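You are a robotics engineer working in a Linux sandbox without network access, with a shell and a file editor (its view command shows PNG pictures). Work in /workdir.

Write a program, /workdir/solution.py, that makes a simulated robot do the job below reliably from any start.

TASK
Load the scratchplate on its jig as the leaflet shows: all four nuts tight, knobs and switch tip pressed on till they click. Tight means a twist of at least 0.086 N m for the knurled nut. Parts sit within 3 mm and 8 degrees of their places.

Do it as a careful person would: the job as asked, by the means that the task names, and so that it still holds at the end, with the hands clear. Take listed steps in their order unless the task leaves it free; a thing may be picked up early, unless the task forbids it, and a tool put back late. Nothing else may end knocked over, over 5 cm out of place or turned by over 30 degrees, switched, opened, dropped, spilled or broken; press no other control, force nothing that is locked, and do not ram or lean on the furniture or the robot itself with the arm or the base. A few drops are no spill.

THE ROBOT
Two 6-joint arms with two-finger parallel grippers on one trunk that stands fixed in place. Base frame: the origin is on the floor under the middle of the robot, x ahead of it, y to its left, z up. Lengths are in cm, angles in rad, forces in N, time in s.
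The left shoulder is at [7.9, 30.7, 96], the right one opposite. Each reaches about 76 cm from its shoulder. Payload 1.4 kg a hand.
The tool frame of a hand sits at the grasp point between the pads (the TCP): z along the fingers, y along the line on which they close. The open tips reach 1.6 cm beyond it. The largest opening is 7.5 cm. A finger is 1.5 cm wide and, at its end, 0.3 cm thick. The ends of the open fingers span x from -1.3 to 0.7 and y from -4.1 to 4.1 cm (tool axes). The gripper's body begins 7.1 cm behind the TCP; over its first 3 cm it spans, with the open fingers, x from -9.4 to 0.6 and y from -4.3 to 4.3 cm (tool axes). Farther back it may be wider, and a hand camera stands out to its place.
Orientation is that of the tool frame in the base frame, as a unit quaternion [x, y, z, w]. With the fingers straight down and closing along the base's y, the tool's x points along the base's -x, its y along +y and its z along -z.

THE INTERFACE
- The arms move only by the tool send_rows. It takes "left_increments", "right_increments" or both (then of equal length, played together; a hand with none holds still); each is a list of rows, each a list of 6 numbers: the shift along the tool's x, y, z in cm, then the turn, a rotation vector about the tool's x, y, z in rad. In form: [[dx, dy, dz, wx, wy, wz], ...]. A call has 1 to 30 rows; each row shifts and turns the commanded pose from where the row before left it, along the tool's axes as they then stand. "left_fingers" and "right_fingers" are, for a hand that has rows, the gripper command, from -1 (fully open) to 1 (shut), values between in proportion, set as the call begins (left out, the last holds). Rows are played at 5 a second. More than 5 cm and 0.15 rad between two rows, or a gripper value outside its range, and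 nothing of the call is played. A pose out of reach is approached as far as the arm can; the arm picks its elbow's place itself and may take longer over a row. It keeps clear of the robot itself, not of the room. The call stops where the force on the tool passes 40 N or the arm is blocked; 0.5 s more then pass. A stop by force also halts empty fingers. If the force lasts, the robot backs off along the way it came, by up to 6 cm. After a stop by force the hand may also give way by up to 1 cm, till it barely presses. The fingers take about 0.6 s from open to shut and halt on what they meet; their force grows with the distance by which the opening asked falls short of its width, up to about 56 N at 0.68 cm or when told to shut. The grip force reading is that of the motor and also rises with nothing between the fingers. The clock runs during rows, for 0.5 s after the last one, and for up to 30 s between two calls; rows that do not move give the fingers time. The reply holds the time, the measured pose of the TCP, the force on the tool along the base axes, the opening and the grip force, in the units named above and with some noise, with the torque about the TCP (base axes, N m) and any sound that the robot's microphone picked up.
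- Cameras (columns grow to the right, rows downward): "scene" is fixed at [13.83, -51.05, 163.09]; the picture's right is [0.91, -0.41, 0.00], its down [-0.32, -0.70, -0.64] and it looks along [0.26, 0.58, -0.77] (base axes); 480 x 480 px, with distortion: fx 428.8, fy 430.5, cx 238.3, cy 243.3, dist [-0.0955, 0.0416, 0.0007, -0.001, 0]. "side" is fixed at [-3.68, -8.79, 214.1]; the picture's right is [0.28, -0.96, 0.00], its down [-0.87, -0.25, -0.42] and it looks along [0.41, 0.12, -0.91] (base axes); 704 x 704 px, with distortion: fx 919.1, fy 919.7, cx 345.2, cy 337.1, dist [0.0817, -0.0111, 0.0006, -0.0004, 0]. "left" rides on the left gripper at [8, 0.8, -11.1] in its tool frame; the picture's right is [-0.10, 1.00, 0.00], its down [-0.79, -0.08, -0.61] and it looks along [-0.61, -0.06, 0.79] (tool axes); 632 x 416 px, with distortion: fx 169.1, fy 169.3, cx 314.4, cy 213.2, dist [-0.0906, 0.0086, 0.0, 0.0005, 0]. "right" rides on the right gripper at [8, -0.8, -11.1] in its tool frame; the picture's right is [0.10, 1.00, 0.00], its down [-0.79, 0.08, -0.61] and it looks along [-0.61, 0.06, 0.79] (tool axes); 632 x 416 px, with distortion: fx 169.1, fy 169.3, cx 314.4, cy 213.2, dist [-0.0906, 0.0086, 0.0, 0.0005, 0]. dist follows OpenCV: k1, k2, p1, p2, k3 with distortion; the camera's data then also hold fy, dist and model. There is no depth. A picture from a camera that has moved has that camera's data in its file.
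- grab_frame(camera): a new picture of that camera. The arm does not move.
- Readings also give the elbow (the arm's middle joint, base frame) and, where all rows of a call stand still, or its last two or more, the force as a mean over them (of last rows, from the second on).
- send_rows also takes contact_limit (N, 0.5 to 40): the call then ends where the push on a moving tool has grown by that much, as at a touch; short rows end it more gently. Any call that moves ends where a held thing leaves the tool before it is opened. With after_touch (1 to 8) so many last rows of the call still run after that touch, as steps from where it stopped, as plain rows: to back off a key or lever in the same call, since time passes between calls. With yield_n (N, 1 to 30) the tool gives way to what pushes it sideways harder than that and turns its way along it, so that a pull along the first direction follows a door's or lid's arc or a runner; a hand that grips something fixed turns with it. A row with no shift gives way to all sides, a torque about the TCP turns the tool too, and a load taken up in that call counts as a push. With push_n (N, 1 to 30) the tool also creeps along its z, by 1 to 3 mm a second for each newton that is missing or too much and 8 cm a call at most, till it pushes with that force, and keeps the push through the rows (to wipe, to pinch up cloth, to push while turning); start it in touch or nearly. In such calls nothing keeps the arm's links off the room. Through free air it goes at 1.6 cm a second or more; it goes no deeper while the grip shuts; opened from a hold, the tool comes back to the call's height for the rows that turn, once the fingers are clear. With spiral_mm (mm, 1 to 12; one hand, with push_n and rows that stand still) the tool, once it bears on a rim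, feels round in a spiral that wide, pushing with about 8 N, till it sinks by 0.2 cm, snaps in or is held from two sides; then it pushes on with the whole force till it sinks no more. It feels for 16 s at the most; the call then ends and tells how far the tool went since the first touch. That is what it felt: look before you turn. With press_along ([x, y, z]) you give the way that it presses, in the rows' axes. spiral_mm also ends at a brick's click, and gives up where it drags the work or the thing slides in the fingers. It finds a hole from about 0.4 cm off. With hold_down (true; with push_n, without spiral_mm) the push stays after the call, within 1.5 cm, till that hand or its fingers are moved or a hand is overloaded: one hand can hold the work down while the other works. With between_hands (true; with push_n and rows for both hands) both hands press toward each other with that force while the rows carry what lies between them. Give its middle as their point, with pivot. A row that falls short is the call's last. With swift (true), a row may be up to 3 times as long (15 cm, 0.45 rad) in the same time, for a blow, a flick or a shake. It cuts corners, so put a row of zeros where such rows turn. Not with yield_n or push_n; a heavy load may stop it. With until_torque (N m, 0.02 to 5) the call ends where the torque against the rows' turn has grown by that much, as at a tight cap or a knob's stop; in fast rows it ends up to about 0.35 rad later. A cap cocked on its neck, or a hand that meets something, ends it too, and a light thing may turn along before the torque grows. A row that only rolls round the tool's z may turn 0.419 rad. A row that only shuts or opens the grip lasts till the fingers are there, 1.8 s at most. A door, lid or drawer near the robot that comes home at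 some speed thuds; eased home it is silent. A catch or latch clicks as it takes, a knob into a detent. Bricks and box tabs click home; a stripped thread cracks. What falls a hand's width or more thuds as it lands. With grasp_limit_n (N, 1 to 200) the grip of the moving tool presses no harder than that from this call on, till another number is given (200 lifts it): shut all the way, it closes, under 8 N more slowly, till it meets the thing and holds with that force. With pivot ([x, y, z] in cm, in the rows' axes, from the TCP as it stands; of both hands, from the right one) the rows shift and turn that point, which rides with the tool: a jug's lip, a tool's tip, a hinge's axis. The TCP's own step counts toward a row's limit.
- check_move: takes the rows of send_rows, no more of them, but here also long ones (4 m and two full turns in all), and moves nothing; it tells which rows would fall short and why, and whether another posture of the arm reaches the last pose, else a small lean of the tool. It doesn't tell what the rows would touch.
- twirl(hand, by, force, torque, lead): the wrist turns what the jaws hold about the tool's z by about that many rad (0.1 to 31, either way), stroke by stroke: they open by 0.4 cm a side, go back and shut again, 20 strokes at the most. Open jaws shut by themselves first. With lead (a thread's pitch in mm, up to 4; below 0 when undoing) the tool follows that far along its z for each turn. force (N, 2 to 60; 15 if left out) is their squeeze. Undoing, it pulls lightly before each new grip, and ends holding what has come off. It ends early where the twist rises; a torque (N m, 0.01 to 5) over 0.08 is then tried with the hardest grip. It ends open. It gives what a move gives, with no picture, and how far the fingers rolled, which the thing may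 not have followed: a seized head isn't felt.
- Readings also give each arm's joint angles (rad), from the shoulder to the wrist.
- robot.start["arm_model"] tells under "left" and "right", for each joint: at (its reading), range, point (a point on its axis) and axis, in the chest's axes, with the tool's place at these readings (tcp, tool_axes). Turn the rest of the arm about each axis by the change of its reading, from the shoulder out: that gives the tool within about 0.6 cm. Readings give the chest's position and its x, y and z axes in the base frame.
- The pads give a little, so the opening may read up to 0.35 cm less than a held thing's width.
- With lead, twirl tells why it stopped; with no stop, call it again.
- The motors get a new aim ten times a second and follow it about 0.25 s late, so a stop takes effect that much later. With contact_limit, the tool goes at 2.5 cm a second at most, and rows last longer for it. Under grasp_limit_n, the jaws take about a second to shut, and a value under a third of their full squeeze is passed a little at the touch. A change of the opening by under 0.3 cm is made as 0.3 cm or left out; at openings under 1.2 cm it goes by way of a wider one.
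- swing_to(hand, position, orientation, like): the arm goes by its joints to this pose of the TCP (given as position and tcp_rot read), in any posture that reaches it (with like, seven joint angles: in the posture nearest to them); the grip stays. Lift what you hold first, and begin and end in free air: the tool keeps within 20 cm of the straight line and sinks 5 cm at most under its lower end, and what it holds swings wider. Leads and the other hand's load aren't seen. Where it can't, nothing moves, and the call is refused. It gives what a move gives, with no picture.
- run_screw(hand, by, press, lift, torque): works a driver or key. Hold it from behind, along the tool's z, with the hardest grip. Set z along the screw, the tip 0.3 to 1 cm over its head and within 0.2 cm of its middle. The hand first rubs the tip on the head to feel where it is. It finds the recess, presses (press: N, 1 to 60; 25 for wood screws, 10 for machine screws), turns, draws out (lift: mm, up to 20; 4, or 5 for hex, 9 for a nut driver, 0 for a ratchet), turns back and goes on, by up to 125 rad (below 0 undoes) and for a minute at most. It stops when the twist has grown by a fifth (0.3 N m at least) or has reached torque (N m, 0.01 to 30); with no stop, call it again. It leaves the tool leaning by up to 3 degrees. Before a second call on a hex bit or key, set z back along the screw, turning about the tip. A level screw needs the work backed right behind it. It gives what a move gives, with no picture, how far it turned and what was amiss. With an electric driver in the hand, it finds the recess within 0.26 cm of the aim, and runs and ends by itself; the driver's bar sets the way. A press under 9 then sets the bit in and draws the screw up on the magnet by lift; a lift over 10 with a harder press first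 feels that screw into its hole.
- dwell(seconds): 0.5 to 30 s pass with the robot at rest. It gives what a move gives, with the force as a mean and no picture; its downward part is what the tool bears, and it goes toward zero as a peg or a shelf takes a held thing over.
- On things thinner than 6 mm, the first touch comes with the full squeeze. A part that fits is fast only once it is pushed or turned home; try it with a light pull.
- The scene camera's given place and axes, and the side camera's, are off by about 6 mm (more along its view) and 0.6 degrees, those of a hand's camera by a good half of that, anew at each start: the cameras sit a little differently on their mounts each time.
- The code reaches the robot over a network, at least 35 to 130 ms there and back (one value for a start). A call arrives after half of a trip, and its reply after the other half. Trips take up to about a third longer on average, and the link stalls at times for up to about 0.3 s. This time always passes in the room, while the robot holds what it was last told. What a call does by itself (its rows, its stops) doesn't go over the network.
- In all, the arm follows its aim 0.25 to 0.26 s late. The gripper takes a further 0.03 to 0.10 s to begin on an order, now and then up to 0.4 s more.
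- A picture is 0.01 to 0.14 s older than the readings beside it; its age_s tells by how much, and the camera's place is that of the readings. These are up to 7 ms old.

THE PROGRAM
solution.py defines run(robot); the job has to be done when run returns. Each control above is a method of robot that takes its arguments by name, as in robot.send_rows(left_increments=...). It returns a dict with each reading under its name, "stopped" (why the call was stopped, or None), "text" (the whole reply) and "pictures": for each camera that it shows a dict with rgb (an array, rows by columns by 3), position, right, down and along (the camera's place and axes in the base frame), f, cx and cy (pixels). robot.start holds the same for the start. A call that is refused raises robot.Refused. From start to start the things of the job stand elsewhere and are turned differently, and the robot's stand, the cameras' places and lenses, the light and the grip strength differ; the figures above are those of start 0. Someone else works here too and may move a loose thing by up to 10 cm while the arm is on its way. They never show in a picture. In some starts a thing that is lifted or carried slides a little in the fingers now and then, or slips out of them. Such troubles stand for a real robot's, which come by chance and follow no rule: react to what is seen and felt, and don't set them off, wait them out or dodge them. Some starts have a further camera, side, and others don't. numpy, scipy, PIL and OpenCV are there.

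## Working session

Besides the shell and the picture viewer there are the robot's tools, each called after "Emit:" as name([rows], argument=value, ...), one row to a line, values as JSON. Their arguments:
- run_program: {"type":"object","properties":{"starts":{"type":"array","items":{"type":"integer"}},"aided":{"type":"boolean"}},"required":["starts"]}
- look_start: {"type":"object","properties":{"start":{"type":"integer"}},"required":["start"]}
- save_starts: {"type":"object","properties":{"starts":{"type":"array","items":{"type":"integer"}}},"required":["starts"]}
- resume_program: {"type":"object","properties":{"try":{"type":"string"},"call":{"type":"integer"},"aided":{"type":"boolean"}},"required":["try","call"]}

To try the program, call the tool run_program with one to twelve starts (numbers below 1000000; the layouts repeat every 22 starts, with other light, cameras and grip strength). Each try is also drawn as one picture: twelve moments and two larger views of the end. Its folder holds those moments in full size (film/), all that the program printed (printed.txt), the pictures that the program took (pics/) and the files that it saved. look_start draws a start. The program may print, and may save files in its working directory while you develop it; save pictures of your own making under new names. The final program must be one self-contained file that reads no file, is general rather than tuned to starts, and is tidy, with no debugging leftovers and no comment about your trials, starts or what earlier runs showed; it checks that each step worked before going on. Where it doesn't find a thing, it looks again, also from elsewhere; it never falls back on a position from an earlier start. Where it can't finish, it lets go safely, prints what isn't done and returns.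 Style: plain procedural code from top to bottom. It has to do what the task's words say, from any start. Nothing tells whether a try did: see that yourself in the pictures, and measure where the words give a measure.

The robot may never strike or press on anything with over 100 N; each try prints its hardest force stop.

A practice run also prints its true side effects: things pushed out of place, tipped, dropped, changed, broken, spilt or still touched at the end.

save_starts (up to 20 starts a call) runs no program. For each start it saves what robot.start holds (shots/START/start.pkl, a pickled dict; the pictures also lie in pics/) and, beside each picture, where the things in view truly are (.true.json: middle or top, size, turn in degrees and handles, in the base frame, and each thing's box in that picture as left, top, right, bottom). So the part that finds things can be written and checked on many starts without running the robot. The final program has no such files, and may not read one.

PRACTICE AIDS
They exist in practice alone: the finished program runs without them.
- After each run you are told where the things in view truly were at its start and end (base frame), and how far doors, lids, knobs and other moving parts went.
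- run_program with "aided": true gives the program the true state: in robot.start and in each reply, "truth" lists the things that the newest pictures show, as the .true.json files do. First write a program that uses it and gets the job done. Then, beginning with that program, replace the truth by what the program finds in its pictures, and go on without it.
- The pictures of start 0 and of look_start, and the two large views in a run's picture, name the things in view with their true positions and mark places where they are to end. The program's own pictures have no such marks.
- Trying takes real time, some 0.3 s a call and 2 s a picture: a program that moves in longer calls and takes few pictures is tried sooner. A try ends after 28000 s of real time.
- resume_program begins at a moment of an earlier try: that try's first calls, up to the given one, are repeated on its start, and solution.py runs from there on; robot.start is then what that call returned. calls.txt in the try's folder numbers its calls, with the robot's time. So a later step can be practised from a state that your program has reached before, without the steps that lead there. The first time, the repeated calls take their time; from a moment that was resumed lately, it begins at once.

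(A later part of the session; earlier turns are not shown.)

```bash
cd /workdir && cat src/e_hands.py src/f_job.py dev/hooks.py
```

```text
# ------------------------------------------------------------------ survey

BENCH_REGION = (-27.5, 16, -52, 20)
LOOKOUTS = {"left": [(-8, 6), (-19, 9), (-19, -6), (-19, -22), (-19, -38), (-6, -32), (-4, -14)],
            "right": [(-14, -20), (-6, -22), (-6, -38), (-20, -40), (-20, -26)]}


def lookout(hand, spot, height=13.0):
    """A pose within reach that has the hand's camera as nearly as may be over a spot."""
    heading = outward(hand, spot)
    back, lean = (grid.ravel() for grid in np.meshgrid(np.arange(0, 40, 2.0), (-0.3, -0.15, 0, 0.15, 0.3), indexing="ij"))
    poses = hand_pose((0, 0, height), heading, lean)
    way = np.array(spot) - np.outer(back, [np.cos(heading), np.sin(heading)]) - apply(poses, (8, 0, -11))[:, :2]
    poses = shift(*way.T) @ poses
    return poses[np.argmax(arm_room(hand, poses) > 0.1)]


def take_turn(hand):
    """Get the other arm out of the way."""
    park("right" if hand == "left" else "left")


def look_round(hand, spots, height=13.0):
    """Views from over some spots."""
    take_turn(hand)
    views = []
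    for spot in spots:
        travel(hand, lookout(hand, spot, height), FULL_OPENING, settled=False)
        views.append(look(hand))
    return views


def practise(hand):
    """Views of the jig in varied postures, which teach the arm its errors."""
    views = []
    for corner, heading, opening in (((-2, -4, 8), -0.5, 5.0), ((2, 4, 8), 0.4, 3.5), ((-12, -8, 9), 0.7, 7.5),
                                     ((-14, 2, 9), -0.9, 6.0), ((-16, -14, 9), 1.3, 7.5)):
        pose = easiest(hand, corner, heading)
        if arm_room(hand, pose[None])[0] > 0.1:
            travel(hand, pose, opening, settled=False)
            views.append(look(hand))
    return views


def of_kind(kind, placed=None):
    return [part for part in state["parts"] if part["kind"] == kind and placed in (None, part["placed"])]


def add_missing(views, least, region=BENCH_REGION):
    """Add the parts that the views show and that are not known yet; True if none is missing then."""
    for kind, count in COUNTS.items():
        missing = count - len(of_kind(kind))
        if missing:
            state["parts"] += [part for score, part in identify(views, kind, state["parts"], region)[:missing] if score > least]
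    return len(state["parts"]) == sum(COUNTS.values())


def survey():
    """Find the jig, calibrate the left arm on it, and find the parts and the room round them."""
    park("right")
    find_jig()
    look("left")
    views = look_round("left", LOOKOUTS["left"]) + practise("left")
    if not add_missing(views, 1.25):
        views += look_round("left", [(2, 10), (4, -16), (-14, 14)], 10.0) + look_round("right", LOOKOUTS["right"])
        add_missing(views, 0.9)
    map_room(views)


def seek(part):
    """Look for a part that is not where it was thought to be: near there first, then all over the bench."""
    state["parts"] = [one for one in state["parts"] if one is not part]
    x, y = part["pose"][:2, 3]
    views = []
    for hand, spots, least in (("left", [(x - 6, min(y, 9)), (x - 12, y - 8)], 1.4), ("left", LOOKOUTS["left"], 1.2),
                               ("right", LOOKOUTS["right"], 1.0)):
        views += look_round(hand, spots)
        for score, found in identify(views, part["kind"], state["parts"], BENCH_REGION)[:1]:
            if score > least:
                part.update(found)
                state["parts"].append(part)
                return
    raise Trouble("the %s was not found" % part["kind"])


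# ---------------------------------------------------------- pick and place

SQUEEZE = {"cap": 15, "tip": 20}


def height_of(part):
    return max(apply(part["pose"], corners(solid))[:, 2].max() for solid in bodies(part["kind"]))


def surroundings(part):
    """The solids that may hide a part."""
    near = [one for one in state["parts"] if norm(one["pose"][:2, 3] - part["pose"][:2, 3]) < 16]
    return solids(near, part) + [JIG_BODY["planes"]]


def level_frame(tool, point):
    """Level axes at a point, with y along the line on which the fingers close."""
    return flat(point[0], point[1], np.arctan2(tool[1, 1], tool[0, 1]) - np.pi / 2, point[2])


def refit_held(hand, view, spread, pose=None):
    """Refine where the held part sits in the hand; returns how well its edges fit."""
    part = state[hand]["held"]
    pose = part["pose"] if pose is None else pose
    frame = level_frame(view["tool"], apply(view["tool"], (0, 0, 1)))
    part["pose"], fit = fit_pose([view], SHAPES[part["kind"]], pose, np.array(spread), surroundings(part), frame)
    part["grip"] = inv(view["tool"]) @ part["pose"]
    return fit


def pick(part, plan):
    """Take a part as planned. False if it stood elsewhere or was missed; its pose is then found anew."""
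    hand, kind = plan["hand"], part["kind"]
    take_turn(hand)
    if not state[hand]["sights"]:
        look_round(hand, LOOKOUTS[hand][:2])
        practise(hand)
    tool = part["pose"] @ plan["approach"]
    above = height_of(part) + 0.9 - corner_of(tool)[2]
    travel(hand, raised(tool, above), plan["opening"])
    view = look(hand)
    found, edges, colours = pin_down([view], kind, part["pose"], 0.7, surroundings(part))
    note("pick", kind, hand, hand_angles(tool), "fit", edges, colours, to_six(inv(part["pose"]) @ found), view["agree"])
    if edges + colours < 0.6:
        seek(part)
        return False
    moved, part["pose"] = norm(found[:3, 3] - part["pose"][:3, 3]), found
    if moved > 0.5:
        return False
    tool = found @ plan["approach"]
    move(hand, raised(tool, above - 0.3), tool, step=0.7, shake=6)
    blocked = lag(hand)[2] < -0.3
    width = 0.0 if blocked else fingers(hand, 0, SQUEEZE.get(kind, 30))
    note("  lag", lag(hand), "width", width, plan["width"], reading(hand, "finger_force"))
    if not -0.45 < width - plan["width"] < 0.2:
        fingers(hand, plan["opening"])
        move(hand, raised(tool, above))
        return False
    state[hand]["held"] = part
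    part.update(grip=inv(where(hand)) @ found, planned=inv(plan["grip"]), width=width, placed=False)
    view = look(hand, steady=False)
    guess = view["tool"] @ inv(plan["grip"])
    if np.allclose(plan["grip"][:3, :3], plan["approach"][:3, :3]):
        guess = shift(guess[0, 3], guess[1, 3], found[2, 3]) @ shift(-found[:3, 3]) @ found
    fit = refit_held(hand, view, (0.25, 0.04, 0.03, 0.005, 0.01, 0.04 * (kind not in ROUND)), guess)
    note("  held", fit, to_six(part["grip"] @ plan["grip"]), view["agree"])
    return True


def slid(hand, view):
    """Whether the held part has slid in the fingers. If so, its new place in them is found."""
    part = state[hand]["held"]
    if reading(hand, "gripper_width") < min(part["width"] - 0.4, 0.3):
        raise Dropped(hand)
    shape, others, frame = SHAPES[part["kind"]], surroundings(part), level_frame(view["tool"], apply(view["tool"], (0, 0, 1)))
    x, z = (grid.ravel() for grid in np.meshgrid(np.linspace(-0.3, 0.3, 9), np.linspace(-0.3, 0.3, 9)))

    def search(forth, up, pitch, size):
        ways = shift(forth + size * x, 0, up + size * z) @ turn(1, pitch)
        return search_pose([view], shape, frame @ ways @ inv(frame) @ part["pose"], others)

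    before = search(0, 0, 0, 0.25)[1]
    found, after = max((search(forth, up, pitch, 1) for forth in (-1.2, -0.6, 0, 0.6, 1.2) for up in (-1.2, -0.6, 0, 0.6)
                        for pitch in (-0.3, -0.15, 0, 0.15, 0.3)), key=lambda fit: fit[1])
    note("  slid?", before, after, to_six(inv(frame) @ found @ inv(part["pose"]) @ frame))
    if after < before + 0.12:
        return False
    refit_held(hand, view, (0.2, 0.03, 0.2, 0.005, 0.08, 0.01), found)
    return True


def misfit(part, target):
    """How far a part is from a target sideways, and how far it is turned."""
    off = to_six(inv(target) @ part["pose"])
    return norm(off[:2]), abs(off[5]) * (part["kind"] not in ROUND)


def align(hand, target, within=0.07):
    """Bring the held part to a pose in free air, by the picture."""
    part = state[hand]["held"]
    for _ in range(3):
        settle(hand, target @ inv(part["grip"]), within=0.06, tries=2)
        view = look(hand)
        note("  align", to_six(inv(target) @ part["pose"]), view["agree"])
        aside, turned = misfit(part, target)
        if aside < within and turned < 0.01:
            break
    return view


def work_down(hand, pose, rows=10, wiggle=0.0, shake=0.8):
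    """Go down to a pose with the joints kept loose, circling a little on the way."""
    arm = state[hand]
    start = arm["aim"]
    path = []
    for k, share in enumerate(np.arange(1, rows + 1) / rows):
        way = start @ to_pose(to_six(inv(start) @ pose) * share)
        path.append(shift(wiggle * np.cos(k * 0.8), wiggle * np.sin(k * 0.8)) @ way)
    reads = shift(arm["lead"][:3]) @ read_pose(hand, np.array(path + [pose])) @ to_pose([0, 0, 0, *arm["lead"][3:]])
    loose = [shaken(hand, read, 1, shake * (-1) ** k)[0] for k, read in enumerate(reads[:-1])]
    arm["aim"], arm["hurried"] = pose, False
    return play(hand, fine_steps(arm["command"], loose + shaken(hand, reads[-1], 4, shake)))


def let_go(hand, gap=0.3):
    """Take the pressure off, open a little and go up clear of the part."""
    part = state[hand]["held"]
    move(hand, where(hand), shake=4)
    fingers(hand, part["width"] + 0.2 + 2 * gap)
    state[hand]["held"] = None
    here = state[hand]["aim"]
    move(hand, raised(here, height_of(part) + 0.9 - corner_of(here)[2]), step=0.8, rest=1)


def set_down(hand, pose):
    """Stand the held part on the bench."""
    part = state[hand]["held"]
    travel(hand, raised(pose, 0.6) @ inv(part["grip"]))
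    view = look(hand)
    if slid(hand, view):
        lowest = min(apply(part["pose"], corners(solid))[:, 2].min() for solid in bodies(part["kind"]))
        work_down(hand, raised(state[hand]["aim"], -lowest - 0.15), 6)
    else:
        work_down(hand, raised(pose, -0.1) @ inv(part["grip"]), 6)
    carry(hand, where(hand))
    let_go(hand)
    part["pose"] = shift(part["pose"][0, 3] - pose[0, 3], part["pose"][1, 3] - pose[1, 3]) @ pose


def put_aside(hand):
    """Stand the held part on a bare place, to take it anew."""
    part = state[hand]["held"]
    kind, maps = part["kind"], height_maps(part)
    upright = yaw_of(part["pose"] @ inv(resting(kind, 0, 0, 0)))
    poses = np.array([resting(kind, *spot, upright + yaw) for spot in free_spots(kind, maps, part["pose"][:2, 3])
                      for yaw in (0, -0.4, 0.4)])
    scores = merit(hand, poses @ inv(part["planned"]), part["width"] + 0.8, maps) - 0.05 * np.arange(len(poses))
    set_down(hand, poses[np.argmax(scores)])


def bring(part, target, put):
    """Take a part to its place, where put(hand, target) fits it, and cope with what goes wrong on the way."""
    for _ in range(12):
        try:
            plan = plan_move(part, target)
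            note("plan", part["kind"], plan["hand"], plan["final"], plan["merit"])
            if not pick(part, plan):
                continue
            if not plan["final"]:
                set_down(plan["hand"], plan["target"])
            elif put(plan["hand"], plan["target"]):
                part["placed"] = True
                return
            else:
                put_aside(plan["hand"])
        except Dropped as dropped:
            hand = dropped.args[0]
            carry(hand, where(hand))
            state[hand]["held"] = None
            seek(part)
    raise Trouble("the %s could not be put in its place" % part["kind"])


# ----------------------------------------------------------------- the job

# For each kind: the height of its underside when seated, and when it first meets what takes it.
SEATS = {"pickup": (2.2, 2.6), "cap": (2.42, 4.05), "switch": (1.07, 2.6), "pot": (2.3, 2.6), "jack": (1.42, 2.6)}


def come_over(hand, hover):
    """Carry the held part to a pose just over its place; False if it has slid in the fingers."""
    travel(hand, raised(hover, 0.8) @ inv(state[hand]["held"]["grip"]))
    if slid(hand, look(hand)):
        return False
    align(hand, hover)
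    return True


def insert(hand, target):
    """Lower the held part into its pocket, or a cap over its pickup, and let go."""
    part = state[hand]["held"]
    seated, rim = SEATS[part["kind"]]
    hover = raised(target, rim - seated + 0.2)
    if not come_over(hand, hover):
        return False
    for wiggle in (0.04, 0.12, 0.2, 0.1):
        work_down(hand, raised(target, -0.25) @ inv(part["grip"]), 8 + int(4 * (rim - seated) + 50 * wiggle), wiggle)
        view = look(hand, steady=False)
        note("  pressed", wiggle, to_six(inv(target) @ part["pose"]), reading(hand, "ft_force"), view["agree"], tr(part))
        if part["pose"][2, 3] < seated + min(0.3, (rim - seated) / 2):
            let_go(hand)
            part["pose"] = target
            return True
    move(hand, raised(hover, 0.3) @ inv(part["grip"]))
    return False


def load(kind, places):
    """Put the parts of a kind in their places, the easiest first."""
    for place in places:
        target = flat(*place, 0, SEATS[kind][0])
        bring(easiest_part(kind, target), target, insert)


def easiest_part(kind, target):
    def ease(part):
        try:
            return plan_move(part, target)["merit"]
        except Trouble:
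            return -np.inf
    loose = of_kind(kind, False)
    if not loose:
        raise Trouble("a %s was not found" % kind)
    return max(loose, key=ease) if len(loose) > 1 else loose[0]


def fit_plate(views, pose):
    """The plate's pose in all six ways, and how well its edges fit."""
    others = solids(state["parts"], of_kind("plate")[0])
    for spans in ((5, 4, 3), (2, 1.5, 1.5)):
        pose, fit = fit_pose(views, SHAPES["plate"], pose, np.array([0.3, 0.3, 0.4, 0.05, 0.05, 0.03]), others, None, spans)
    return pose, fit


def lay_plate(hand, target):
    """Lower the plate over the shafts till the fingertips reach the caps, and let it down from there."""
    plate = state[hand]["held"]
    state["ground"] = np.maximum(state["ground"], np.float32(REST_HEIGHTS["plate"]) * state["stand"])
    travel(hand, raised(target, 2.0) @ inv(plate["grip"]))
    for height in (1.7, 1.7, 0.15, 0.15, 0.15):
        view = look(hand)
        plate["pose"], fit = fit_plate([view], plate["pose"])
        plate["grip"] = inv(view["tool"]) @ plate["pose"]
        note("  plate", fit, to_six(inv(target) @ plate["pose"]), view["agree"], tr(plate))
        settle(hand, raised(target, height) @ inv(plate["grip"]), step=0.4, within=0.05)
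    work_down(hand, raised(target, -0.2) @ inv(plate["grip"]), 6)
    view = look(hand, steady=False)
    note("  down", to_six(inv(target) @ fit_plate([view], plate["pose"])[0]), reading(hand, "ft_force"), tr(plate))
    let_go(hand)
    plate["pose"] = shift(0, 0, POST_TOP)
    views = look_round(hand, [(-8, 6), (-8, -8)], 9)
    note("  laid", *fit_plate(views, plate["pose"]), tr(plate))
    return True


import pickle as _pk, time as _time
_LOG=[];_OUT=open('out.txt','w');_T0=_time.time();_CALLS=[0]
np.set_printoptions(precision=3,suppress=True,linewidth=200)
def note(*w):
    print(f"[{_CALLS[0]} {state['reply']['time_s']:.0f}s]",*[round(x,3) if isinstance(x,float) else x for x in w],file=_OUT,flush=True)
class _Spy:
    def __init__(s,r): s.r=r;s.start=r.start;s.Refused=r.Refused
    def __getattr__(s,n):
        f=getattr(s.r,n)
        def g(**k):
            x=f(**k);_CALLS[0]+=1
            if n!='grab_frame':
                L=[l for l in x['text'].split('\n') if not l.startswith(('time_s','left_','right_','chest','left joints','right joints','stops so far'))]
                if L and n!='check_move': note('  TEXT',n,' | '.join(L)[:600])
            if 'truth' in x and x['truth']: state['truth']=x['truth']
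            return x
        return g
_look0=look
def look(*a,**k):
    v=_look0(*a,**k);v['call']=_CALLS[0];v['mount']=state[v['hand']]['mount'];v['bench']=state['bench'];v['truth']=state.get('truth')
    _LOG.append({k:x for k,x in v.items() if k not in('soft',)});return v
def save():
    _pk.dump(_LOG,open('views.pkl','wb'))
    _pk.dump({k:v for k,v in state.items() if k not in('robot',)},open('state.pkl','wb'))
    note('real',_time.time()-_T0)
def truth(name):
    return [inv(state['bench'])@flat(t['centre'][0],t['centre'][1],rad(t['yaw']),74) for t in state['robot'].start['truth'] if name in t['name']]
def run(robot):
    import traceback
    try: main(_Spy(robot))
    except Exception: print(traceback.format_exc()[-150:]);note(traceback.format_exc())
    save()
def tr(part):
    kind=part['kind'];T=[t for t in state.get('truth',[]) if {'pickup':'coil','pot':'potent','tip':'tip','switch':'toggle'}.get(kind,kind) in t['name']]
    if not T: return None
    n=[t['centre'] for t in state['robot'].start['truth'] if 'nut' in t['name']]
    B=state['bench']
    if abs(yaw_of(B))<0.1 and len(n)==4: B=shift(n[0][0]+20.7,max(c[1] for c in n)+19.4,74)
    t=min(T,key=lambda t:norm(apply(inv(B),t['centre'])[:2]-part['pose'][:2,3]))
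    return 'T',apply(inv(B),t['centre'])[:2].round(2).tolist(),t['yaw'],t['tilt'],np.round(np.array(t['foot_top_z'])-74,2).tolist()
```

Emit:
run_program(starts=[3,30,36,32,27,35], aided=true)

```text
start 3: the program ran to its end; ended at 620 s after 347 calls; force stops 0; side effects: none; picture: runs/011_start3/film.png
truly, at the start (base frame, cm): single-coil pickup middle [37.1, 36.4, 75.0], turned -79.0 degrees; pickup cap middle [31.3, 14.0, 74.9], turned 174.0 degrees; single-coil pickup middle [35.6, 31.3, 75.0], turned -87.0 degrees; pickup cap middle [37.3, 14.0, 74.9], turned -90.0 degrees; single-coil pickup middle [39.7, 26.7, 75.0], turned -89.0 degrees; pickup cap middle [34.6, 21.6, 74.9], turned 108.0 degrees; toggle switch middle [44.4, 33.7, 76.5], turned -103.0 degrees; potentiometer middle [41.0, -11.8, 75.8], turned 18.0 degrees; potentiometer middle [39.3, 3.6, 75.8], turned 166.0 degrees; output jack middle [40.9, 9.4, 75.5], turned -63.0 degrees; tortoiseshell scratchplate middle [54.8, -8.8, 75.3], turned -90.0 degrees; knurled nut middle [34.1, 3.6, 75.5], turned -90.0 degrees; knurled nut middle [34.1, -0.2, 75.5], turned -90.0 degrees; knurled nut middle [34.1, -4.0, 75.5], turned -90.0 degrees; knurled nut middle [34.1, -7.8, 75.5], turned -90.0 degrees; dome knob middle [33.1, -18.6, 74.9], turned -99.0 degrees
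truly, at the end (base frame, cm): single-coil pickup middle [57.2, 19.4, 77.2], turned -90.0 degrees; pickup cap middle [57.3, 30.5, 77.4], turned -91.0 degrees; single-coil pickup middle [57.2, 30.6, 77.2], turned -90.0 degrees; pickup cap middle [57.2, 25.0, 77.4], turned -90.0 degrees; single-coil pickup middle [57.2, 24.9, 77.2], turned -90.0 degrees; pickup cap middle [57.2, 19.4, 77.4], turned 90.0 degrees; toggle switch middle [49.9, 27.8, 77.5], turned -89.0 degrees; potentiometer middle [49.6, 18.2, 77.9], turned -90.0 degrees; potentiometer middle [49.6, 23.0, 77.9], turned -89.0 degrees; output jack middle [51.1, 13.4, 76.9], turned -90.0 degrees; tortoiseshell scratchplate middle [55.0, 23.4, 78.5], turned -89.0 degrees; knurled nut middle [34.1, 3.6, 75.5], turned -90.0 degrees; knurled nut middle [34.1, -0.2, 75.5], turned -90.0 degrees; knurled nut middle [34.1, -4.0, 75.5], turned -90.0 degrees; knurled nut middle [34.1, -7.8, 75.5], turned -90.0 degrees; dome knob middle [33.1, -18.6, 74.9], turned -99.0 degrees

start 30: the program ran to its end; ended at 610 s after 328 calls; force stops 0; side effects: none; picture: runs/011_start30/film.png
truly, at the start (base frame, cm): single-coil pickup middle [38.3, 41.4, 75.0], turned -11.0 degrees; pickup cap middle [25.5, 22.7, 74.9], turned -11.0 degrees; single-coil pickup middle [29.1, 43.4, 75.0], turned 88.0 degrees; pickup cap middle [33.0, 19.4, 74.9], turned -106.0 degrees; single-coil pickup middle [37.3, 27.9, 75.0], turned -3.0 degrees; pickup cap middle [35.0, 14.7, 74.9], turned -83.0 degrees; toggle switch middle [30.6, 25.3, 76.5], turned -31.0 degrees; potentiometer middle [23.8, 32.1, 75.8], turned 3.0 degrees; potentiometer middle [37.8, 8.5, 75.8], turned -67.0 degrees; output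 jack middle [35.9, 3.5, 75.5], turned 72.0 degrees; tortoiseshell scratchplate middle [52.1, -2.6, 75.3], turned -97.0 degrees; knurled nut middle [29.1, 8.6, 75.5], turned -90.0 degrees; knurled nut middle [29.1, 4.8, 75.5], turned -90.0 degrees; knurled nut middle [29.1, 1.0, 75.5], turned -90.0 degrees; knurled nut middle [29.1, -2.8, 75.5], turned -90.0 degrees; dome knob middle [24.7, -4.7, 74.9], turned -170.0 degrees
truly, at the end (base frame, cm): single-coil pickup middle [52.2, 30.0, 77.2], turned -90.0 degrees; pickup cap middle [52.2, 24.4, 77.4], turned -89.0 degrees; single-coil pickup middle [52.2, 24.4, 77.2], turned -90.0 degrees; pickup cap middle [52.2, 30.1, 77.4], turned -90.0 degrees; single-coil pickup middle [52.2, 35.6, 77.2], turned -90.0 degrees; pickup cap middle [52.2, 35.7, 77.4], turned -90.0 degrees; toggle switch middle [44.9, 32.8, 77.5], turned -90.0 degrees; potentiometer middle [44.5, 23.1, 77.9], turned -90.0 degrees; potentiometer middle [44.6, 28.0, 77.9], turned -89.0 degrees; output jack middle [46.1, 18.5, 76.9], turned 91.0 degrees; tortoiseshell scratchplate middle [50.5, 28.7, 79.0], turned -95.0 degrees; knurled nut middle [29.1, 8.6, 75.5], turned -90.0 degrees; knurled nut middle [29.1, 4.8, 75.5], turned -90.0 degrees; knurled nut middle [29.1, 1.0, 75.5], turned -90.0 degrees; knurled nut middle [29.1, -2.8, 75.5], turned -90.0 degrees; dome knob middle [24.7, -4.7, 74.9], turned -170.0 degrees

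start 36: the program ran to its end; ended at 692 s after 380 calls; force stops 0; side effects: none; picture: runs/011_start36/film.png
truly, at the start (base frame, cm): single-coil pickup middle [39.5, 39.1, 75.0], turned 118.0 degrees; pickup cap middle [37.3, 20.7, 74.9], turned -101.0 degrees; single-coil pickup middle [30.4, 39.3, 75.0], turned 176.0 degrees; pickup cap middle [38.7, 13.4, 74.9], turned -96.0 degrees; single-coil pickup middle [38.5, 28.6, 75.0], turned -79.0 degrees; pickup cap middle [40.9, 7.2, 74.9], turned -70.0 degrees; toggle switch middle [44.6, -6.6, 76.5], turned -110.0 degrees; potentiometer middle [38.8, -0.9, 75.8], turned 82.0 degrees; potentiometer middle [38.5, -6.0, 75.8], turned -122.0 degrees; output jack middle [44.0, -11.6, 75.5], turned 98.0 degrees; tortoiseshell scratchplate middle [56.5, -7.6, 75.3], turned -92.0 degrees; knurled nut middle [34.1, 3.6, 75.5], turned -90.0 degrees; knurled nut middle [34.1, -0.2, 75.5], turned -90.0 degrees; knurled nut middle [34.1, -4.0, 75.5], turned -90.0 degrees; knurled nut middle [34.1, -7.8, 75.5], turned -90.0 degrees; dome knob middle [38.7, -16.0, 74.9], turned -75.0 degrees
truly, at the end (base frame, cm): single-coil pickup middle [57.2, 19.4, 77.2], turned 90.0 degrees; pickup cap middle [57.2, 25.0, 77.4], turned -89.0 degrees; single-coil pickup middle [57.2, 25.0, 77.2], turned 91.0 degrees; pickup cap middle [57.2, 30.6, 77.4], turned -89.0 degrees; single-coil pickup middle [57.2, 30.6, 77.2], turned -90.0 degrees; pickup cap middle [57.2, 19.4, 77.4], turned -89.0 degrees; toggle switch middle [49.9, 27.8, 77.5], turned -90.0 degrees; potentiometer middle [49.5, 18.2, 77.9], turned -91.0 degrees; potentiometer middle [49.5, 23.0, 77.9], turned -90.0 degrees; output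 jack middle [51.1, 13.5, 76.9], turned 90.0 degrees; tortoiseshell scratchplate middle [55.2, 23.3, 79.0], turned -89.0 degrees; knurled nut middle [34.1, 3.6, 75.5], turned -90.0 degrees; knurled nut middle [34.1, -0.2, 75.5], turned -90.0 degrees; knurled nut middle [34.1, -4.0, 75.5], turned -90.0 degrees; knurled nut middle [34.1, -7.8, 75.5], turned -90.0 degrees; dome knob middle [38.7, -16.0, 74.9], turned -75.0 degrees

start 32: the program ran to its end; ended at 632 s after 337 calls; force stops 0; side effects: none; picture: runs/011_start32/film.png
truly, at the start (base frame, cm): single-coil pickup middle [36.1, 40.2, 75.0], turned -90.0 degrees; pickup cap middle [35.7, 34.2, 74.9], turned -128.0 degrees; single-coil pickup middle [37.6, 16.8, 75.0], turned -94.0 degrees; pickup cap middle [42.0, 45.1, 74.9], turned 109.0 degrees; single-coil pickup middle [37.1, 25.8, 75.0], turned -113.0 degrees; pickup cap middle [36.5, -13.9, 74.9], turned 180.0 degrees; toggle switch middle [47.8, 12.3, 76.5], turned -2.0 degrees; potentiometer middle [41.3, 10.8, 75.8], turned -159.0 degrees; potentiometer middle [57.4, 12.2, 75.8], turned 50.0 degrees; output jack middle [37.7, 0.9, 75.5], turned 163.0 degrees; tortoiseshell scratchplate middle [54.8, -3.8, 75.3], turned -90.0 degrees; knurled nut middle [34.1, 8.6, 75.5], turned -90.0 degrees; knurled nut middle [34.1, 4.8, 75.5], turned -90.0 degrees; knurled nut middle [34.1, 1.0, 75.5], turned -90.0 degrees; knurled nut middle [34.1, -2.8, 75.5], turned -90.0 degrees; dome knob middle [30.2, -10.8, 74.9], turned 84.0 degrees
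truly, at the end (base frame, cm): single-coil pickup middle [57.2, 35.6, 77.2], turned -90.0 degrees; pickup cap middle [57.3, 35.6, 77.4], turned -90.0 degrees; single-coil pickup middle [57.3, 30.0, 77.2], turned -90.0 degrees; pickup cap middle [57.3, 24.3, 77.4], turned 90.0 degrees; single-coil pickup middle [57.3, 24.4, 77.2], turned -89.0 degrees; pickup cap middle [57.3, 30.0, 77.4], turned -90.0 degrees; toggle switch middle [49.9, 31.4, 77.7], turned -90.0 degrees; potentiometer middle [49.6, 28.0, 77.9], turned -90.0 degrees; potentiometer middle [49.6, 23.2, 77.9], turned -90.0 degrees; output jack middle [51.1, 18.5, 76.9], turned 91.0 degrees; tortoiseshell scratchplate middle [55.0, 28.2, 78.3], turned -90.0 degrees; knurled nut middle [34.1, 8.6, 75.5], turned -90.0 degrees; knurled nut middle [34.1, 4.8, 75.5], turned -90.0 degrees; knurled nut middle [34.1, 1.0, 75.5], turned -90.0 degrees; knurled nut middle [34.1, -2.8, 75.5], turned -90.0 degrees; dome knob middle [30.2, -10.8, 74.9], turned 84.0 degrees

start 27: the program ran to its end; ended at 1002 s after 546 calls; force stops 0; side effects: none; picture: runs/011_start27/film.png
truly, at the start (base frame, cm): single-coil pickup middle [44.3, 34.4, 75.0], turned -160.0 degrees; pickup cap middle [42.6, 19.7, 74.9], turned -69.0 degrees; single-coil pickup middle [38.7, 31.5, 75.0], turned 2.0 degrees; pickup cap middle [43.3, 14.2, 74.9], turned -95.0 degrees; single-coil pickup middle [39.7, 8.7, 75.0], turned 72.0 degrees; pickup cap middle [35.6, 20.8, 74.9], turned -175.0 degrees; toggle switch middle [45.2, 26.1, 76.5], turned 57.0 degrees; potentiometer middle [47.7, -3.0, 75.8], turned 70.0 degrees; potentiometer middle [41.5, -17.2, 75.8], turned 111.0 degrees; output jack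 middle [60.7, 6.9, 75.5], turned -117.0 degrees; tortoiseshell scratchplate middle [59.8, -8.8, 75.3], turned -90.0 degrees; knurled nut middle [39.1, 3.6, 75.5], turned -90.0 degrees; knurled nut middle [39.1, -0.2, 75.5], turned -90.0 degrees; knurled nut middle [39.1, -4.0, 75.5], turned -90.0 degrees; knurled nut middle [39.1, -7.8, 75.5], turned -90.0 degrees; dome knob middle [47.5, 3.4, 74.9], turned 46.0 degrees
truly, at the end (base frame, cm): single-coil pickup middle [61.8, 8.4, 74.9], turned 90.0 degrees; pickup cap middle [62.4, 19.4, 77.1], turned -90.0 degrees; single-coil pickup middle [62.3, 25.0, 77.2], turned -90.0 degrees; pickup cap middle [62.3, 25.0, 77.4], turned -90.0 degrees; single-coil pickup middle [62.3, 30.5, 77.2], turned 90.0 degrees; pickup cap middle [62.3, 30.5, 77.4], turned -90.0 degrees; toggle switch middle [45.2, 26.1, 76.5], turned 57.0 degrees; potentiometer middle [54.6, 18.2, 77.9], turned -89.0 degrees; potentiometer middle [54.6, 23.0, 77.9], turned -88.0 degrees; output jack middle [60.7, 4.5, 74.9], turned -153.0 degrees; tortoiseshell scratchplate middle [59.8, -8.8, 75.3], turned -90.0 degrees; knurled nut middle [39.1, 3.6, 75.5], turned -90.0 degrees; knurled nut middle [39.1, -0.2, 75.5], turned -90.0 degrees; knurled nut middle [39.1, -4.0, 75.5], turned -90.0 degrees; knurled nut middle [39.1, -7.8, 75.5], turned -90.0 degrees; dome knob middle [47.5, 3.4, 74.9], turned 46.0 degrees
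ne 1665, in bring
    raise Trouble("the %s could not be put in its place" % part["kind"])
<run_path>.Trouble: the jack could not be put in its place

start 35: the program ran to its end; ended at 692 s after 381 calls; force stops 0; side effects: none; picture: runs/011_start35/film.png
truly, at the start (base frame, cm): single-coil pickup middle [52.6, 36.7, 75.0], turned 174.0 degrees; pickup cap middle [43.4, 37.0, 74.9], turned -143.0 degrees; single-coil pickup middle [50.4, 12.3, 75.0], turned -89.0 degrees; pickup cap middle [49.8, 28.4, 74.9], turned 91.0 degrees; single-coil pickup middle [47.5, 22.1, 75.0], turned 60.0 degrees; pickup cap middle [41.9, 11.0, 74.9], turned -24.0 degrees; toggle switch middle [50.3, 3.9, 76.5], turned 32.0 degrees; potentiometer middle [40.0, 2.9, 75.8], turned 4.0 degrees; potentiometer middle [51.5, -8.7, 75.8], turned 7.0 degrees; output jack middle [54.1, -20.0, 75.5], turned -134.0 degrees; tortoiseshell scratchplate middle [66.6, -7.7, 75.3], turned -88.0 degrees; knurled nut middle [44.1, 3.6, 75.5], turned -90.0 degrees; knurled nut middle [44.1, -0.2, 75.5], turned -90.0 degrees; knurled nut middle [44.1, -4.0, 75.5], turned -90.0 degrees; knurled nut middle [44.1, -7.8, 75.5], turned -90.0 degrees; dome knob middle [39.7, -9.5, 74.9], turned -79.0 degrees
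truly, at the end (base frame, cm): single-coil pickup middle [67.2, 25.0, 77.2], turned 90.0 degrees; pickup cap middle [67.2, 19.4, 77.4], turned 90.0 degrees; single-coil pickup middle [67.3, 30.5, 77.2], turned -90.0 degrees; pickup cap middle [67.2, 30.5, 77.4], turned 91.0 degrees; single-coil pickup middle [67.2, 19.3, 77.2], turned 90.0 degrees; pickup cap middle [67.2, 24.9, 77.4], turned 90.0 degrees; toggle switch middle [59.9, 27.8, 77.5], turned 89.0 degrees; potentiometer middle [59.6, 23.0, 77.9], turned -89.0 degrees; potentiometer middle [59.5, 18.1, 77.9], turned -90.0 degrees; output jack middle [61.1, 13.5, 76.9], turned -90.0 degrees; tortoiseshell scratchplate middle [64.7, 23.2, 77.7], turned -90.0 degrees; knurled nut middle [44.1, 3.6, 75.5], turned -90.0 degrees; knurled nut middle [44.1, -0.2, 75.5], turned -90.0 degrees; knurled nut middle [44.1, -4.0, 75.5], turned -90.0 degrees; knurled nut middle [44.1, -7.8, 75.5], turned -90.0 degrees; dome knob middle [39.7, -9.5, 74.9], turned -79.0 degrees
```

```bash
cd /workdir && cut -c1-230 runs/011_start3/out.txt | grep -v "align\|lag\|held" | tail -75
```

```text
[42 47s] bench [54.482 23.402 74.   ] 19 20.9
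[42 47s] plan pickup left True -0.12
[44 67s] pick pickup left [ 0.054  0.3   -0.   ] fit 0.711 0.466 [ 0.006  0.011  0.     0.    -0.    -0.   ] (125, 127)
[50 78s]   slid? 0.644 0.644 [ 0.   -0.    0.15 -0.    0.    0.  ]
[57 89s]   pressed 0.04 [ 0.059 -0.002  0.02  -0.002 -0.005 -0.002] [4.8, 0.3, 2.6] (312, 325) ('T', [2.5, 7.6], -90.0, 0, [2.2, 4.1])
[60 94s] plan pickup left True -0.12
[63 100s] pick pickup left [0.025 0.3   0.   ] fit 0.694 0.471 [ 0.021 -0.007 -0.    -0.    -0.    -0.002] (134, 136)
[68 109s]   slid? 0.649 0.649 [-0.3   0.    0.45 -0.    0.    0.  ]
[78 125s]   pressed 0.04 [ 0.024  0.022  0.005 -0.006 -0.005  0.002] [-4.6, -0.6, 0.4] (301, 309) ('T', [2.4, 2.0], -90.0, 0, [2.2, 4.1])
[81 129s] plan pickup left True -1.081
[85 138s] pick pickup left [ 0.198  0.5   -0.   ] fit 0.711 0.378 [ 0.042 -0.015 -0.    -0.     0.    -0.005] (230, 260)
[92 153s]   slid? 0.636 0.641 [ 0.525  0.    -0.3    0.     0.     0.   ]
[96 159s]   pressed 0.04 [ 0.514 -0.058  0.354  0.004 -0.02   0.001] [2.5, -0.2, 4.8] (240, 253) ('T', [2.9, -3.7], -90.0, 2, [2.4, 4.6])
[98 164s]   pressed 0.12 [ 0.771 -0.023  0.316  0.003 -0.034  0.001] [2.0, -0.6, 5.1] (241, 251) ('T', [3.2, -3.6], -90.0, 3, [2.3, 4.6])
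[100 169s]   pressed 0.2 [ 0.884 -0.03   0.323 -0.001 -0.035  0.006] [-1.0, 0.2, 2.3] (235, 252) ('T', [3.3, -3.6], -90.0, 3, [2.3, 4.6])
[102 174s]   pressed 0.1 [ 0.859 -0.059  0.317  0.    -0.034  0.001] [2.7, -0.9, 1.1] (240, 252) ('T', [3.2, -3.7], -90.0, 3, [2.3, 4.6])
[106 181s]   slid? 0.516 0.517 [-0.15 -0.    0.15 -0.    0.    0.  ]
[110 189s] plan pickup left True -0.12
[113 194s] pick pickup left [-0.399  0.3   -0.   ] fit 0.7 0.476 [-0.016  0.035 -0.     0.     0.     0.013] (96, 98)
[119 205s]   slid? 0.648 0.647 [ 0.     0.     0.075  0.    -0.     0.   ]
[129 220s]   pressed 0.04 [ 0.043  0.012  0.023 -0.003 -0.006  0.002] [-5.6, 1.2, 1.8] (277, 281) ('T', [2.4, -3.6], -90.0, 0, [2.2, 4.1])
[132 225s] plan cap left True -0.82
[136 236s] pick cap left [-1.668  0.3   -0.   ] fit 0.75 0.333 [-0.005 -0.003  0.     0.     0.    -0.003] (103, 104)
[142 248s]   slid? 0.627 0.642 [-0.   0.  -0.3  0.   0.   0. ]
[147 258s]   pressed 0.04 [-0.053  0.04   0.245  0.002  0.003 -0.001] [-5.6, -0.1, 5.1] (271, 283) ('T', [2.5, 7.5], -90.0, 0, [2.4, 4.3])
[150 263s] plan cap left True -0.82
[153 270s] pick cap left [ 0.   0.3 -0. ] fit 0.774 0.224 [-0.017  0.053  0.    -0.     0.    -0.004] (129, 130)
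[160 283s]   slid? 0.627 0.625 [ 0.     0.    -0.075 -0.    -0.    -0.   ]
[165 293s]   pressed 0.04 [ 0.032 -0.034  0.098 -0.006 -0.004 -0.001] [0.6, -0.6, 5.0] (276, 284) ('T', [2.5, 1.9], -90.0, 0, [2.4, 4.3])
[168 297s] plan cap left True -0.82
[171 304s] pick cap left [ 0.324  0.3   -0.   ] fit 0.772 0.101 [-0.034  0.019  0.    -0.    -0.    -0.006] (100, 100)
[178 317s]   slid? 0.653 0.656 [-0.3 -0.   0.3 -0.  -0.   0. ]
[186 331s]   pressed 0.04 [ 0.018 -0.023  0.043 -0.002 -0.006 -0.001] [-6.9, 1.3, 3.3] (261, 268) ('T', [2.4, -3.6], 90.0, 0, [2.4, 4.3])
[189 336s] plan pot left True -0.04
[192 345s] pick pot left [-2.197  0.2   -0.   ] fit 0.455 0.625 [ 0.189 -0.098  0.    -0.    -0.    -0.035] (0, 13)
[197 357s]   slid? 0.29 0.38 [-0.975 -0.     0.525 -0.    -0.3    0.   ]
[208 374s]   pressed 0.04 [ 0.027 -0.031  0.089 -0.003 -0.009  0.002] [2.0, -0.5, 4.5] (229, 234) ('T', [-5.4, 0.0], -94.0, 4, [2.4, 6.4])
[211 380s] plan pot left True -1.079
[215 388s] pick pot left [0.317 0.8   0.   ] fit 0.338 0.669 [ 0.074 -0.365 -0.     0.    -0.    -0.127] (175, 232)
[221 402s]   slid? 0.346 0.371 [-0.225  0.    -0.15   0.     0.3   -0.   ]
[230 415s]   pressed 0.04 [-0.016 -0.497  0.298 -0.036 -0.001  0.001] [-3.1, 0.3, 4.1] (128, 148) ('T', [-5.2, -4.6], -80.0, 5, [2.4, 6.4])
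[232 420s]   pressed 0.12 [-0.005 -0.617  0.268 -0.032 -0.002 -0.004] [-3.9, 0.1, 5.2] (132, 148) ('T', [-5.2, -4.7], -80.0, 6, [2.4, 6.4])
[234 425s]   pressed 0.2 [-0.057 -0.688  0.239 -0.038 -0.003 -0.001] [-1.9, 0.3, 2.6] (126, 144) ('T', [-5.3, -4.8], -79.0, 8, [2.3, 6.4])
[236 430s]   pressed 0.1 [-0.098 -0.669  0.224 -0.038  0.002 -0.005] [2.5, -0.3, 3.2] (129, 146) ('T', [-5.3, -4.7], -79.0, 9, [2.3, 6.4])
[239 434s]   slid? 0.251 0.402 [-0.375  0.    -0.    -0.     0.3    0.   ]
[243 442s] plan pot left True -0.04
[245 447s] pick pot left [-0.405  0.2    0.   ] fit 0.29 0.401 [ 0.083  0.216  0.     0.    -0.     0.197] (191, 194)
[252 460s]   slid? 0.244 0.339 [-0.45   0.    -0.375 -0.    -0.15  -0.   ]
[260 474s]   pressed 0.04 [-0.024 -0.007  0.237  0.001 -0.002  0.005] [2.3, -1.2, 7.5] (208, 214) ('T', [-5.3, -4.7], -101.0, 5, [2.4, 6.4])
[262 478s]   pressed 0.12 [ 0.178 -0.229  0.023 -0.011 -0.011  0.006] [2.4, -2.1, 6.5] (217, 224) ('T', [-5.0, -4.9], -103.0, 11, [2.1, 6.4])
[265 483s] plan jack left True -0.04
[268 490s] pick jack left [ 0.476  0.2   -0.   ] fit 0.598 0.472 [-0.016  0.038 -0.    -0.    -0.    -0.01 ] (77, 77)
[275 503s]   slid? 0.507 0.539 [ 0.9    0.    -0.975 -0.    -0.15   0.   ]
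[280 512s]   pressed 0.04 [-0.046 -0.013  0.062  0.002  0.003 -0.004] [-0.8, 0.8, 3.0] (197, 209) ('T', [-3.7, -9.6], -90.0, 0, [1.4, 4.5])
[283 517s] plan switch left True -1.24
[286 524s] pick switch left [-0.461  0.2    0.   ] fit 0.369 0.567 [ 0.023 -0.007 -0.     0.    -0.    -0.047] (121, 124)
[291 533s]   slid? 0.34 0.407 [-0.3 -0.  -0.9  0.  -0.3 -0. ]
[299 547s]   pressed 0.04 [-0.011  0.059 -0.099  0.     0.003 -0.001] [3.6, -0.1, 4.4] (164, 168) ('T', [-4.9, 4.7], -89.0, 0, [1.0, 6.0])
[311 560s] CONTROLS
[311 560s] plan plate left True -0.6
[314 566s] pick plate left [ 0.002  0.9   -0.   ] fit 0.636 0.379 [-0.06   0.318  0.     0.    -0.     0.006] (43, 67)
[321 581s]   plate 0.709 [ 0.075 -0.16   2.125 -0.002 -0.003 -0.004] (117, 126) ('T', [0.1, 0.1], -90.0, 0, [6.6, 6.9])
[325 588s]   plate 0.71 [ 0.008  0.088  1.712 -0.001 -0.001  0.   ] (108, 118) ('T', [0.0, 0.3], -90.0, 0, [6.2, 6.5])
[329 594s]   plate 0.707 [ 0.019 -0.049  1.62  -0.     0.002  0.002] (101, 117) ('T', [0.0, 0.2], -90.0, 0, [6.1, 6.4])
[331 598s]   plate 0.637 [-0.008 -0.051  0.203 -0.004 -0.001 -0.004] (58, 64) ('T', [0.0, 0.2], -90.0, 0, [4.6, 5.0])
[335 604s]   plate 0.626 [ 0.003  0.012  0.2   -0.005 -0.003 -0.004] (59, 65) ('T', [0.0, 0.3], -90.0, 0, [4.6, 5.0])
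[338 609s]   down [ 0.251  0.123  0.172  0.002 -0.014  0.001] [2.4, -0.7, 0.5] ('T', [0.3, 0.4], -90.0, 1, [4.5, 5.0])
[347 620s]   laid [[ 1.     0.002 -0.002  0.143]
 [-0.002  1.     0.019  0.018]
 [ 0.002 -0.019  1.     4.008]
 [ 0.     0.     0.     1.   ]] 0.339 ('T', [0.2, 0.4], -89.0, 1, [4.2, 4.8])
[347 620s] END
[347 620s] real 964.498
```

```bash
cd /workdir && for s in 30 36 32 35; do echo == $s; sed -n '/CONTROLS/,$p' runs/011_start$s/out.txt | cut -c1-230; done
```

```text
== 30
[288 540s] CONTROLS
[288 540s] plan plate left True -0.36
[292 549s] pick plate left [-0.125  0.6   -0.   ] fit 0.737 0.694 [-0.021  0.122  0.     0.    -0.    -0.004] (53, 59)
[294 553s]   lag [ 0.034  0.024 -0.014  0.001  0.004 -0.   ] width 3.54 3.68 26.3
[295 553s]   held 0.754 [-0.023  0.005 -0.003  0.002  0.002 -0.001] (47, 56)
[298 561s]   plate 0.627 [-0.045 -0.015  2.03  -0.001 -0.006  0.007] (72, 72) ('T', [0.0, 0.2], -90.0, 0, [6.5, 6.8])
[302 568s]   plate 0.63 [-0.043 -0.035  1.769  0.004 -0.002  0.002] (69, 70) ('T', [0.0, 0.2], -90.0, 0, [6.2, 6.6])
[306 575s]   plate 0.603 [ 0.084  0.163  1.728  0.001 -0.    -0.001] (70, 71) ('T', [0.1, 0.4], -90.0, 0, [6.1, 6.5])
[310 582s]   plate 0.131 [ 0.738 -0.144  0.442  0.013 -0.057 -0.006] (75, 76) ('T', [0.5, 0.3], -90.0, 11, [3.4, 6.8])
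[314 589s]   plate 0.125 [ 0.907 -0.071  0.433  0.012 -0.074 -0.003] (77, 78) ('T', [0.5, 0.4], -90.0, 11, [3.4, 6.8])
[319 599s]   down [ 1.29   0.004  0.342 -0.019 -0.064 -0.025] [-3.6, 0.0, 13.3] ('T', [0.7, 0.4], -89.0, 11, [3.3, 6.8])
[328 610s]   laid [[ 1.     0.001 -0.016 -0.068]
 [-0.001  1.    -0.003  0.055]
 [ 0.016  0.003  1.     4.135]
 [ 0.     0.     0.     1.   ]] 0.296 ('T', [0.7, 0.7], -95.0, 11, [3.1, 7.0])
[328 610s] END
[328 610s] real 961.058
== 36
[339 620s] CONTROLS
[339 620s] plan plate left True -0.56
[343 629s] pick plate left [-0.03  0.85 -0.  ] fit 0.638 0.366 [-0.011 -0.009  0.    -0.    -0.    -0.004] (52, 65)
[345 633s]   lag [-0.029 -0.042  0.128  0.004 -0.003 -0.001] width 3.56 3.68 27.4
[346 633s]   held 0.736 [-0.029  0.    -0.193  0.004 -0.004  0.001] (42, 64)
[350 643s]   plate 0.443 [ 0.457  0.124  2.106 -0.008 -0.043  0.003] (109, 118) ('T', [0.0, 0.4], -89.0, 3, [6.0, 7.3])
[354 650s]   plate 0.427 [ 0.103 -0.005  1.856 -0.    -0.006  0.002] (96, 107) ('T', [-0.3, 0.2], -89.0, 1, [6.2, 6.6])
[358 657s]   plate 0.411 [-0.063 -0.085  1.682 -0.003  0.003 -0.007] (77, 101) ('T', [-0.5, 0.1], -90.0, 0, [6.1, 6.4])
[362 664s]   plate 0.165 [-0.037 -0.105  0.696 -0.01   0.024  0.009] (66, 67) ('T', [0.0, 0.1], -89.0, 12, [3.4, 7.1])
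[366 671s]   plate 0.234 [-0.18  -0.201  0.757 -0.004 -0.019 -0.024] (63, 66) ('T', [0.2, 0.2], -90.0, 12, [3.4, 7.2])
[371 680s]   down [-0.059 -0.045  0.571  0.006 -0.002  0.003] [-1.6, -0.3, 6.1] ('T', [0.7, 0.3], -88.0, 10, [3.2, 6.9])
[380 692s]   laid [[ 1.     0.006 -0.028 -0.09 ]
 [-0.005  1.     0.02   0.099]
 [ 0.028 -0.02   0.999  3.694]
 [ 0.     0.     0.     1.   ]] 0.236 ('T', [0.4, 0.3], -89.0, 10, [3.4, 6.5])
[380 692s] END
[380 692s] real 1077.811
== 32
[297 562s] CONTROLS
[297 562s] plan plate left True -0.472
[301 571s] pick plate left [ 0.   0.7 -0. ] fit 0.688 0.571 [-0.087  0.218  0.     0.    -0.    -0.004] (61, 68)
[303 575s]   lag [ 0.08  -0.006  0.027 -0.004 -0.002 -0.   ] width 3.58 3.68 27.5
[304 575s]   held 0.668 [-0.105 -0.01  -0.008 -0.006 -0.001  0.002] (61, 68)
[307 583s]   plate 0.671 [ 0.046 -0.019  2.1   -0.004 -0.001 -0.   ] (63, 63) ('T', [0.1, 0.2], -90.0, 0, [6.5, 6.9])
[311 590s]   plate 0.668 [ 0.063  0.036  1.826 -0.    -0.003  0.001] (61, 62) ('T', [0.1, 0.3], -90.0, 0, [6.2, 6.5])
[315 597s]   plate 0.654 [-0.014  0.006  1.582 -0.001  0.    -0.   ] (63, 63) ('T', [0.0, 0.3], -90.0, 0, [6.0, 6.3])
[319 604s]   plate 0.607 [ 0.065  0.007  0.146  0.003 -0.001  0.001] (62, 63) ('T', [0.1, 0.3], -90.0, 0, [4.6, 4.9])
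[323 611s]   plate 0.639 [-0.083 -0.04   0.208  0.     0.003 -0.003] (60, 63) ('T', [-0.1, 0.2], -90.0, 0, [4.6, 5.0])
[328 621s]   down [ 0.271 -0.053  0.104 -0.001 -0.015 -0.003] [-1.4, -0.2, 1.6] ('T', [0.3, 0.2], -90.0, 1, [4.5, 4.9])
[337 632s]   laid [[ 1.    -0.005 -0.006 -0.183]
 [ 0.005  1.    -0.006 -0.019]
 [ 0.006  0.006  1.     4.073]
 [ 0.     0.     0.     1.   ]] 0.366 ('T', [0.2, 0.2], -90.0, 5, [3.5, 5.2])
[337 632s] END
[337 632s] real 937.702
== 35
[323 586s] CONTROLS
[323 586s] plan plate right False -2.456
[328 599s] pick plate right [ 0.037  0.8   -0.   ] fit 0.615 0.477 [ 0.098 -0.237 -0.    -0.    -0.     0.007] (60, 74)
[330 603s]   lag [ 0.036 -0.034  0.076  0.004 -0.002  0.002] width 3.55 3.68 27.3
[331 603s]   held 0.761 [ 0.017  0.001 -0.355  0.009 -0.007  0.004] (50, 74)
[335 610s]   slid? 0.643 0.643 [ 0.  0.  0. -0. -0. -0.]
[339 618s] plan plate left True -1.453
[344 632s] pick plate left [-0.15  0.9   0.  ] fit 0.613 0.335 [-0.022  0.448  0.    -0.    -0.     0.006] (39, 63)
[346 636s]   lag [-0.054  0.649 -0.237 -0.021  0.004  0.007] width 3.55 3.68 28.6
[347 636s]   held 0.709 [ 0.154 -0.014  0.19  -0.002  0.004  0.015] (41, 63)
[351 646s]   plate 0.655 [-0.107 -0.148  2.088  0.002  0.002 -0.004] (133, 144) ('T', [-0.1, 0.1], -90.0, 0, [6.5, 6.9])
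[355 652s]   plate 0.666 [-0.044  0.043  1.678  0.001  0.004 -0.001] (116, 129) ('T', [0.0, 0.3], -90.0, 1, [6.1, 6.5])
[359 659s]   plate 0.692 [ 0.014 -0.025  1.643  0.003 -0.    -0.001] (119, 130) ('T', [0.0, 0.2], -90.0, 0, [6.0, 6.5])
[363 666s]   plate 0.619 [ 0.066  0.014  0.152  0.    -0.003 -0.002] (61, 63) ('T', [0.0, 0.2], -90.0, 0, [4.6, 4.9])
[367 673s]   plate 0.601 [-0.045  0.028  0.25   0.003  0.    -0.001] (59, 70) ('T', [-0.1, 0.3], -90.0, 0, [4.6, 5.1])
[372 682s]   down [ 0.087 -0.074  0.004 -0.001 -0.002  0.003] [-1.0, 0.0, -0.1] ('T', [0.0, 0.2], -89.0, 0, [4.4, 4.8])
[381 692s]   laid [[ 1.     0.007 -0.003 -0.115]
 [-0.007  1.     0.003 -0.051]
 [ 0.003 -0.003  1.     3.681]
 [ 0.     0.     0.     1.   ]] 0.604 ('T', [-0.1, 0.2], -90.0, 0, [3.6, 3.8])
[381 692s] END
[381 692s] real 1042.455
```

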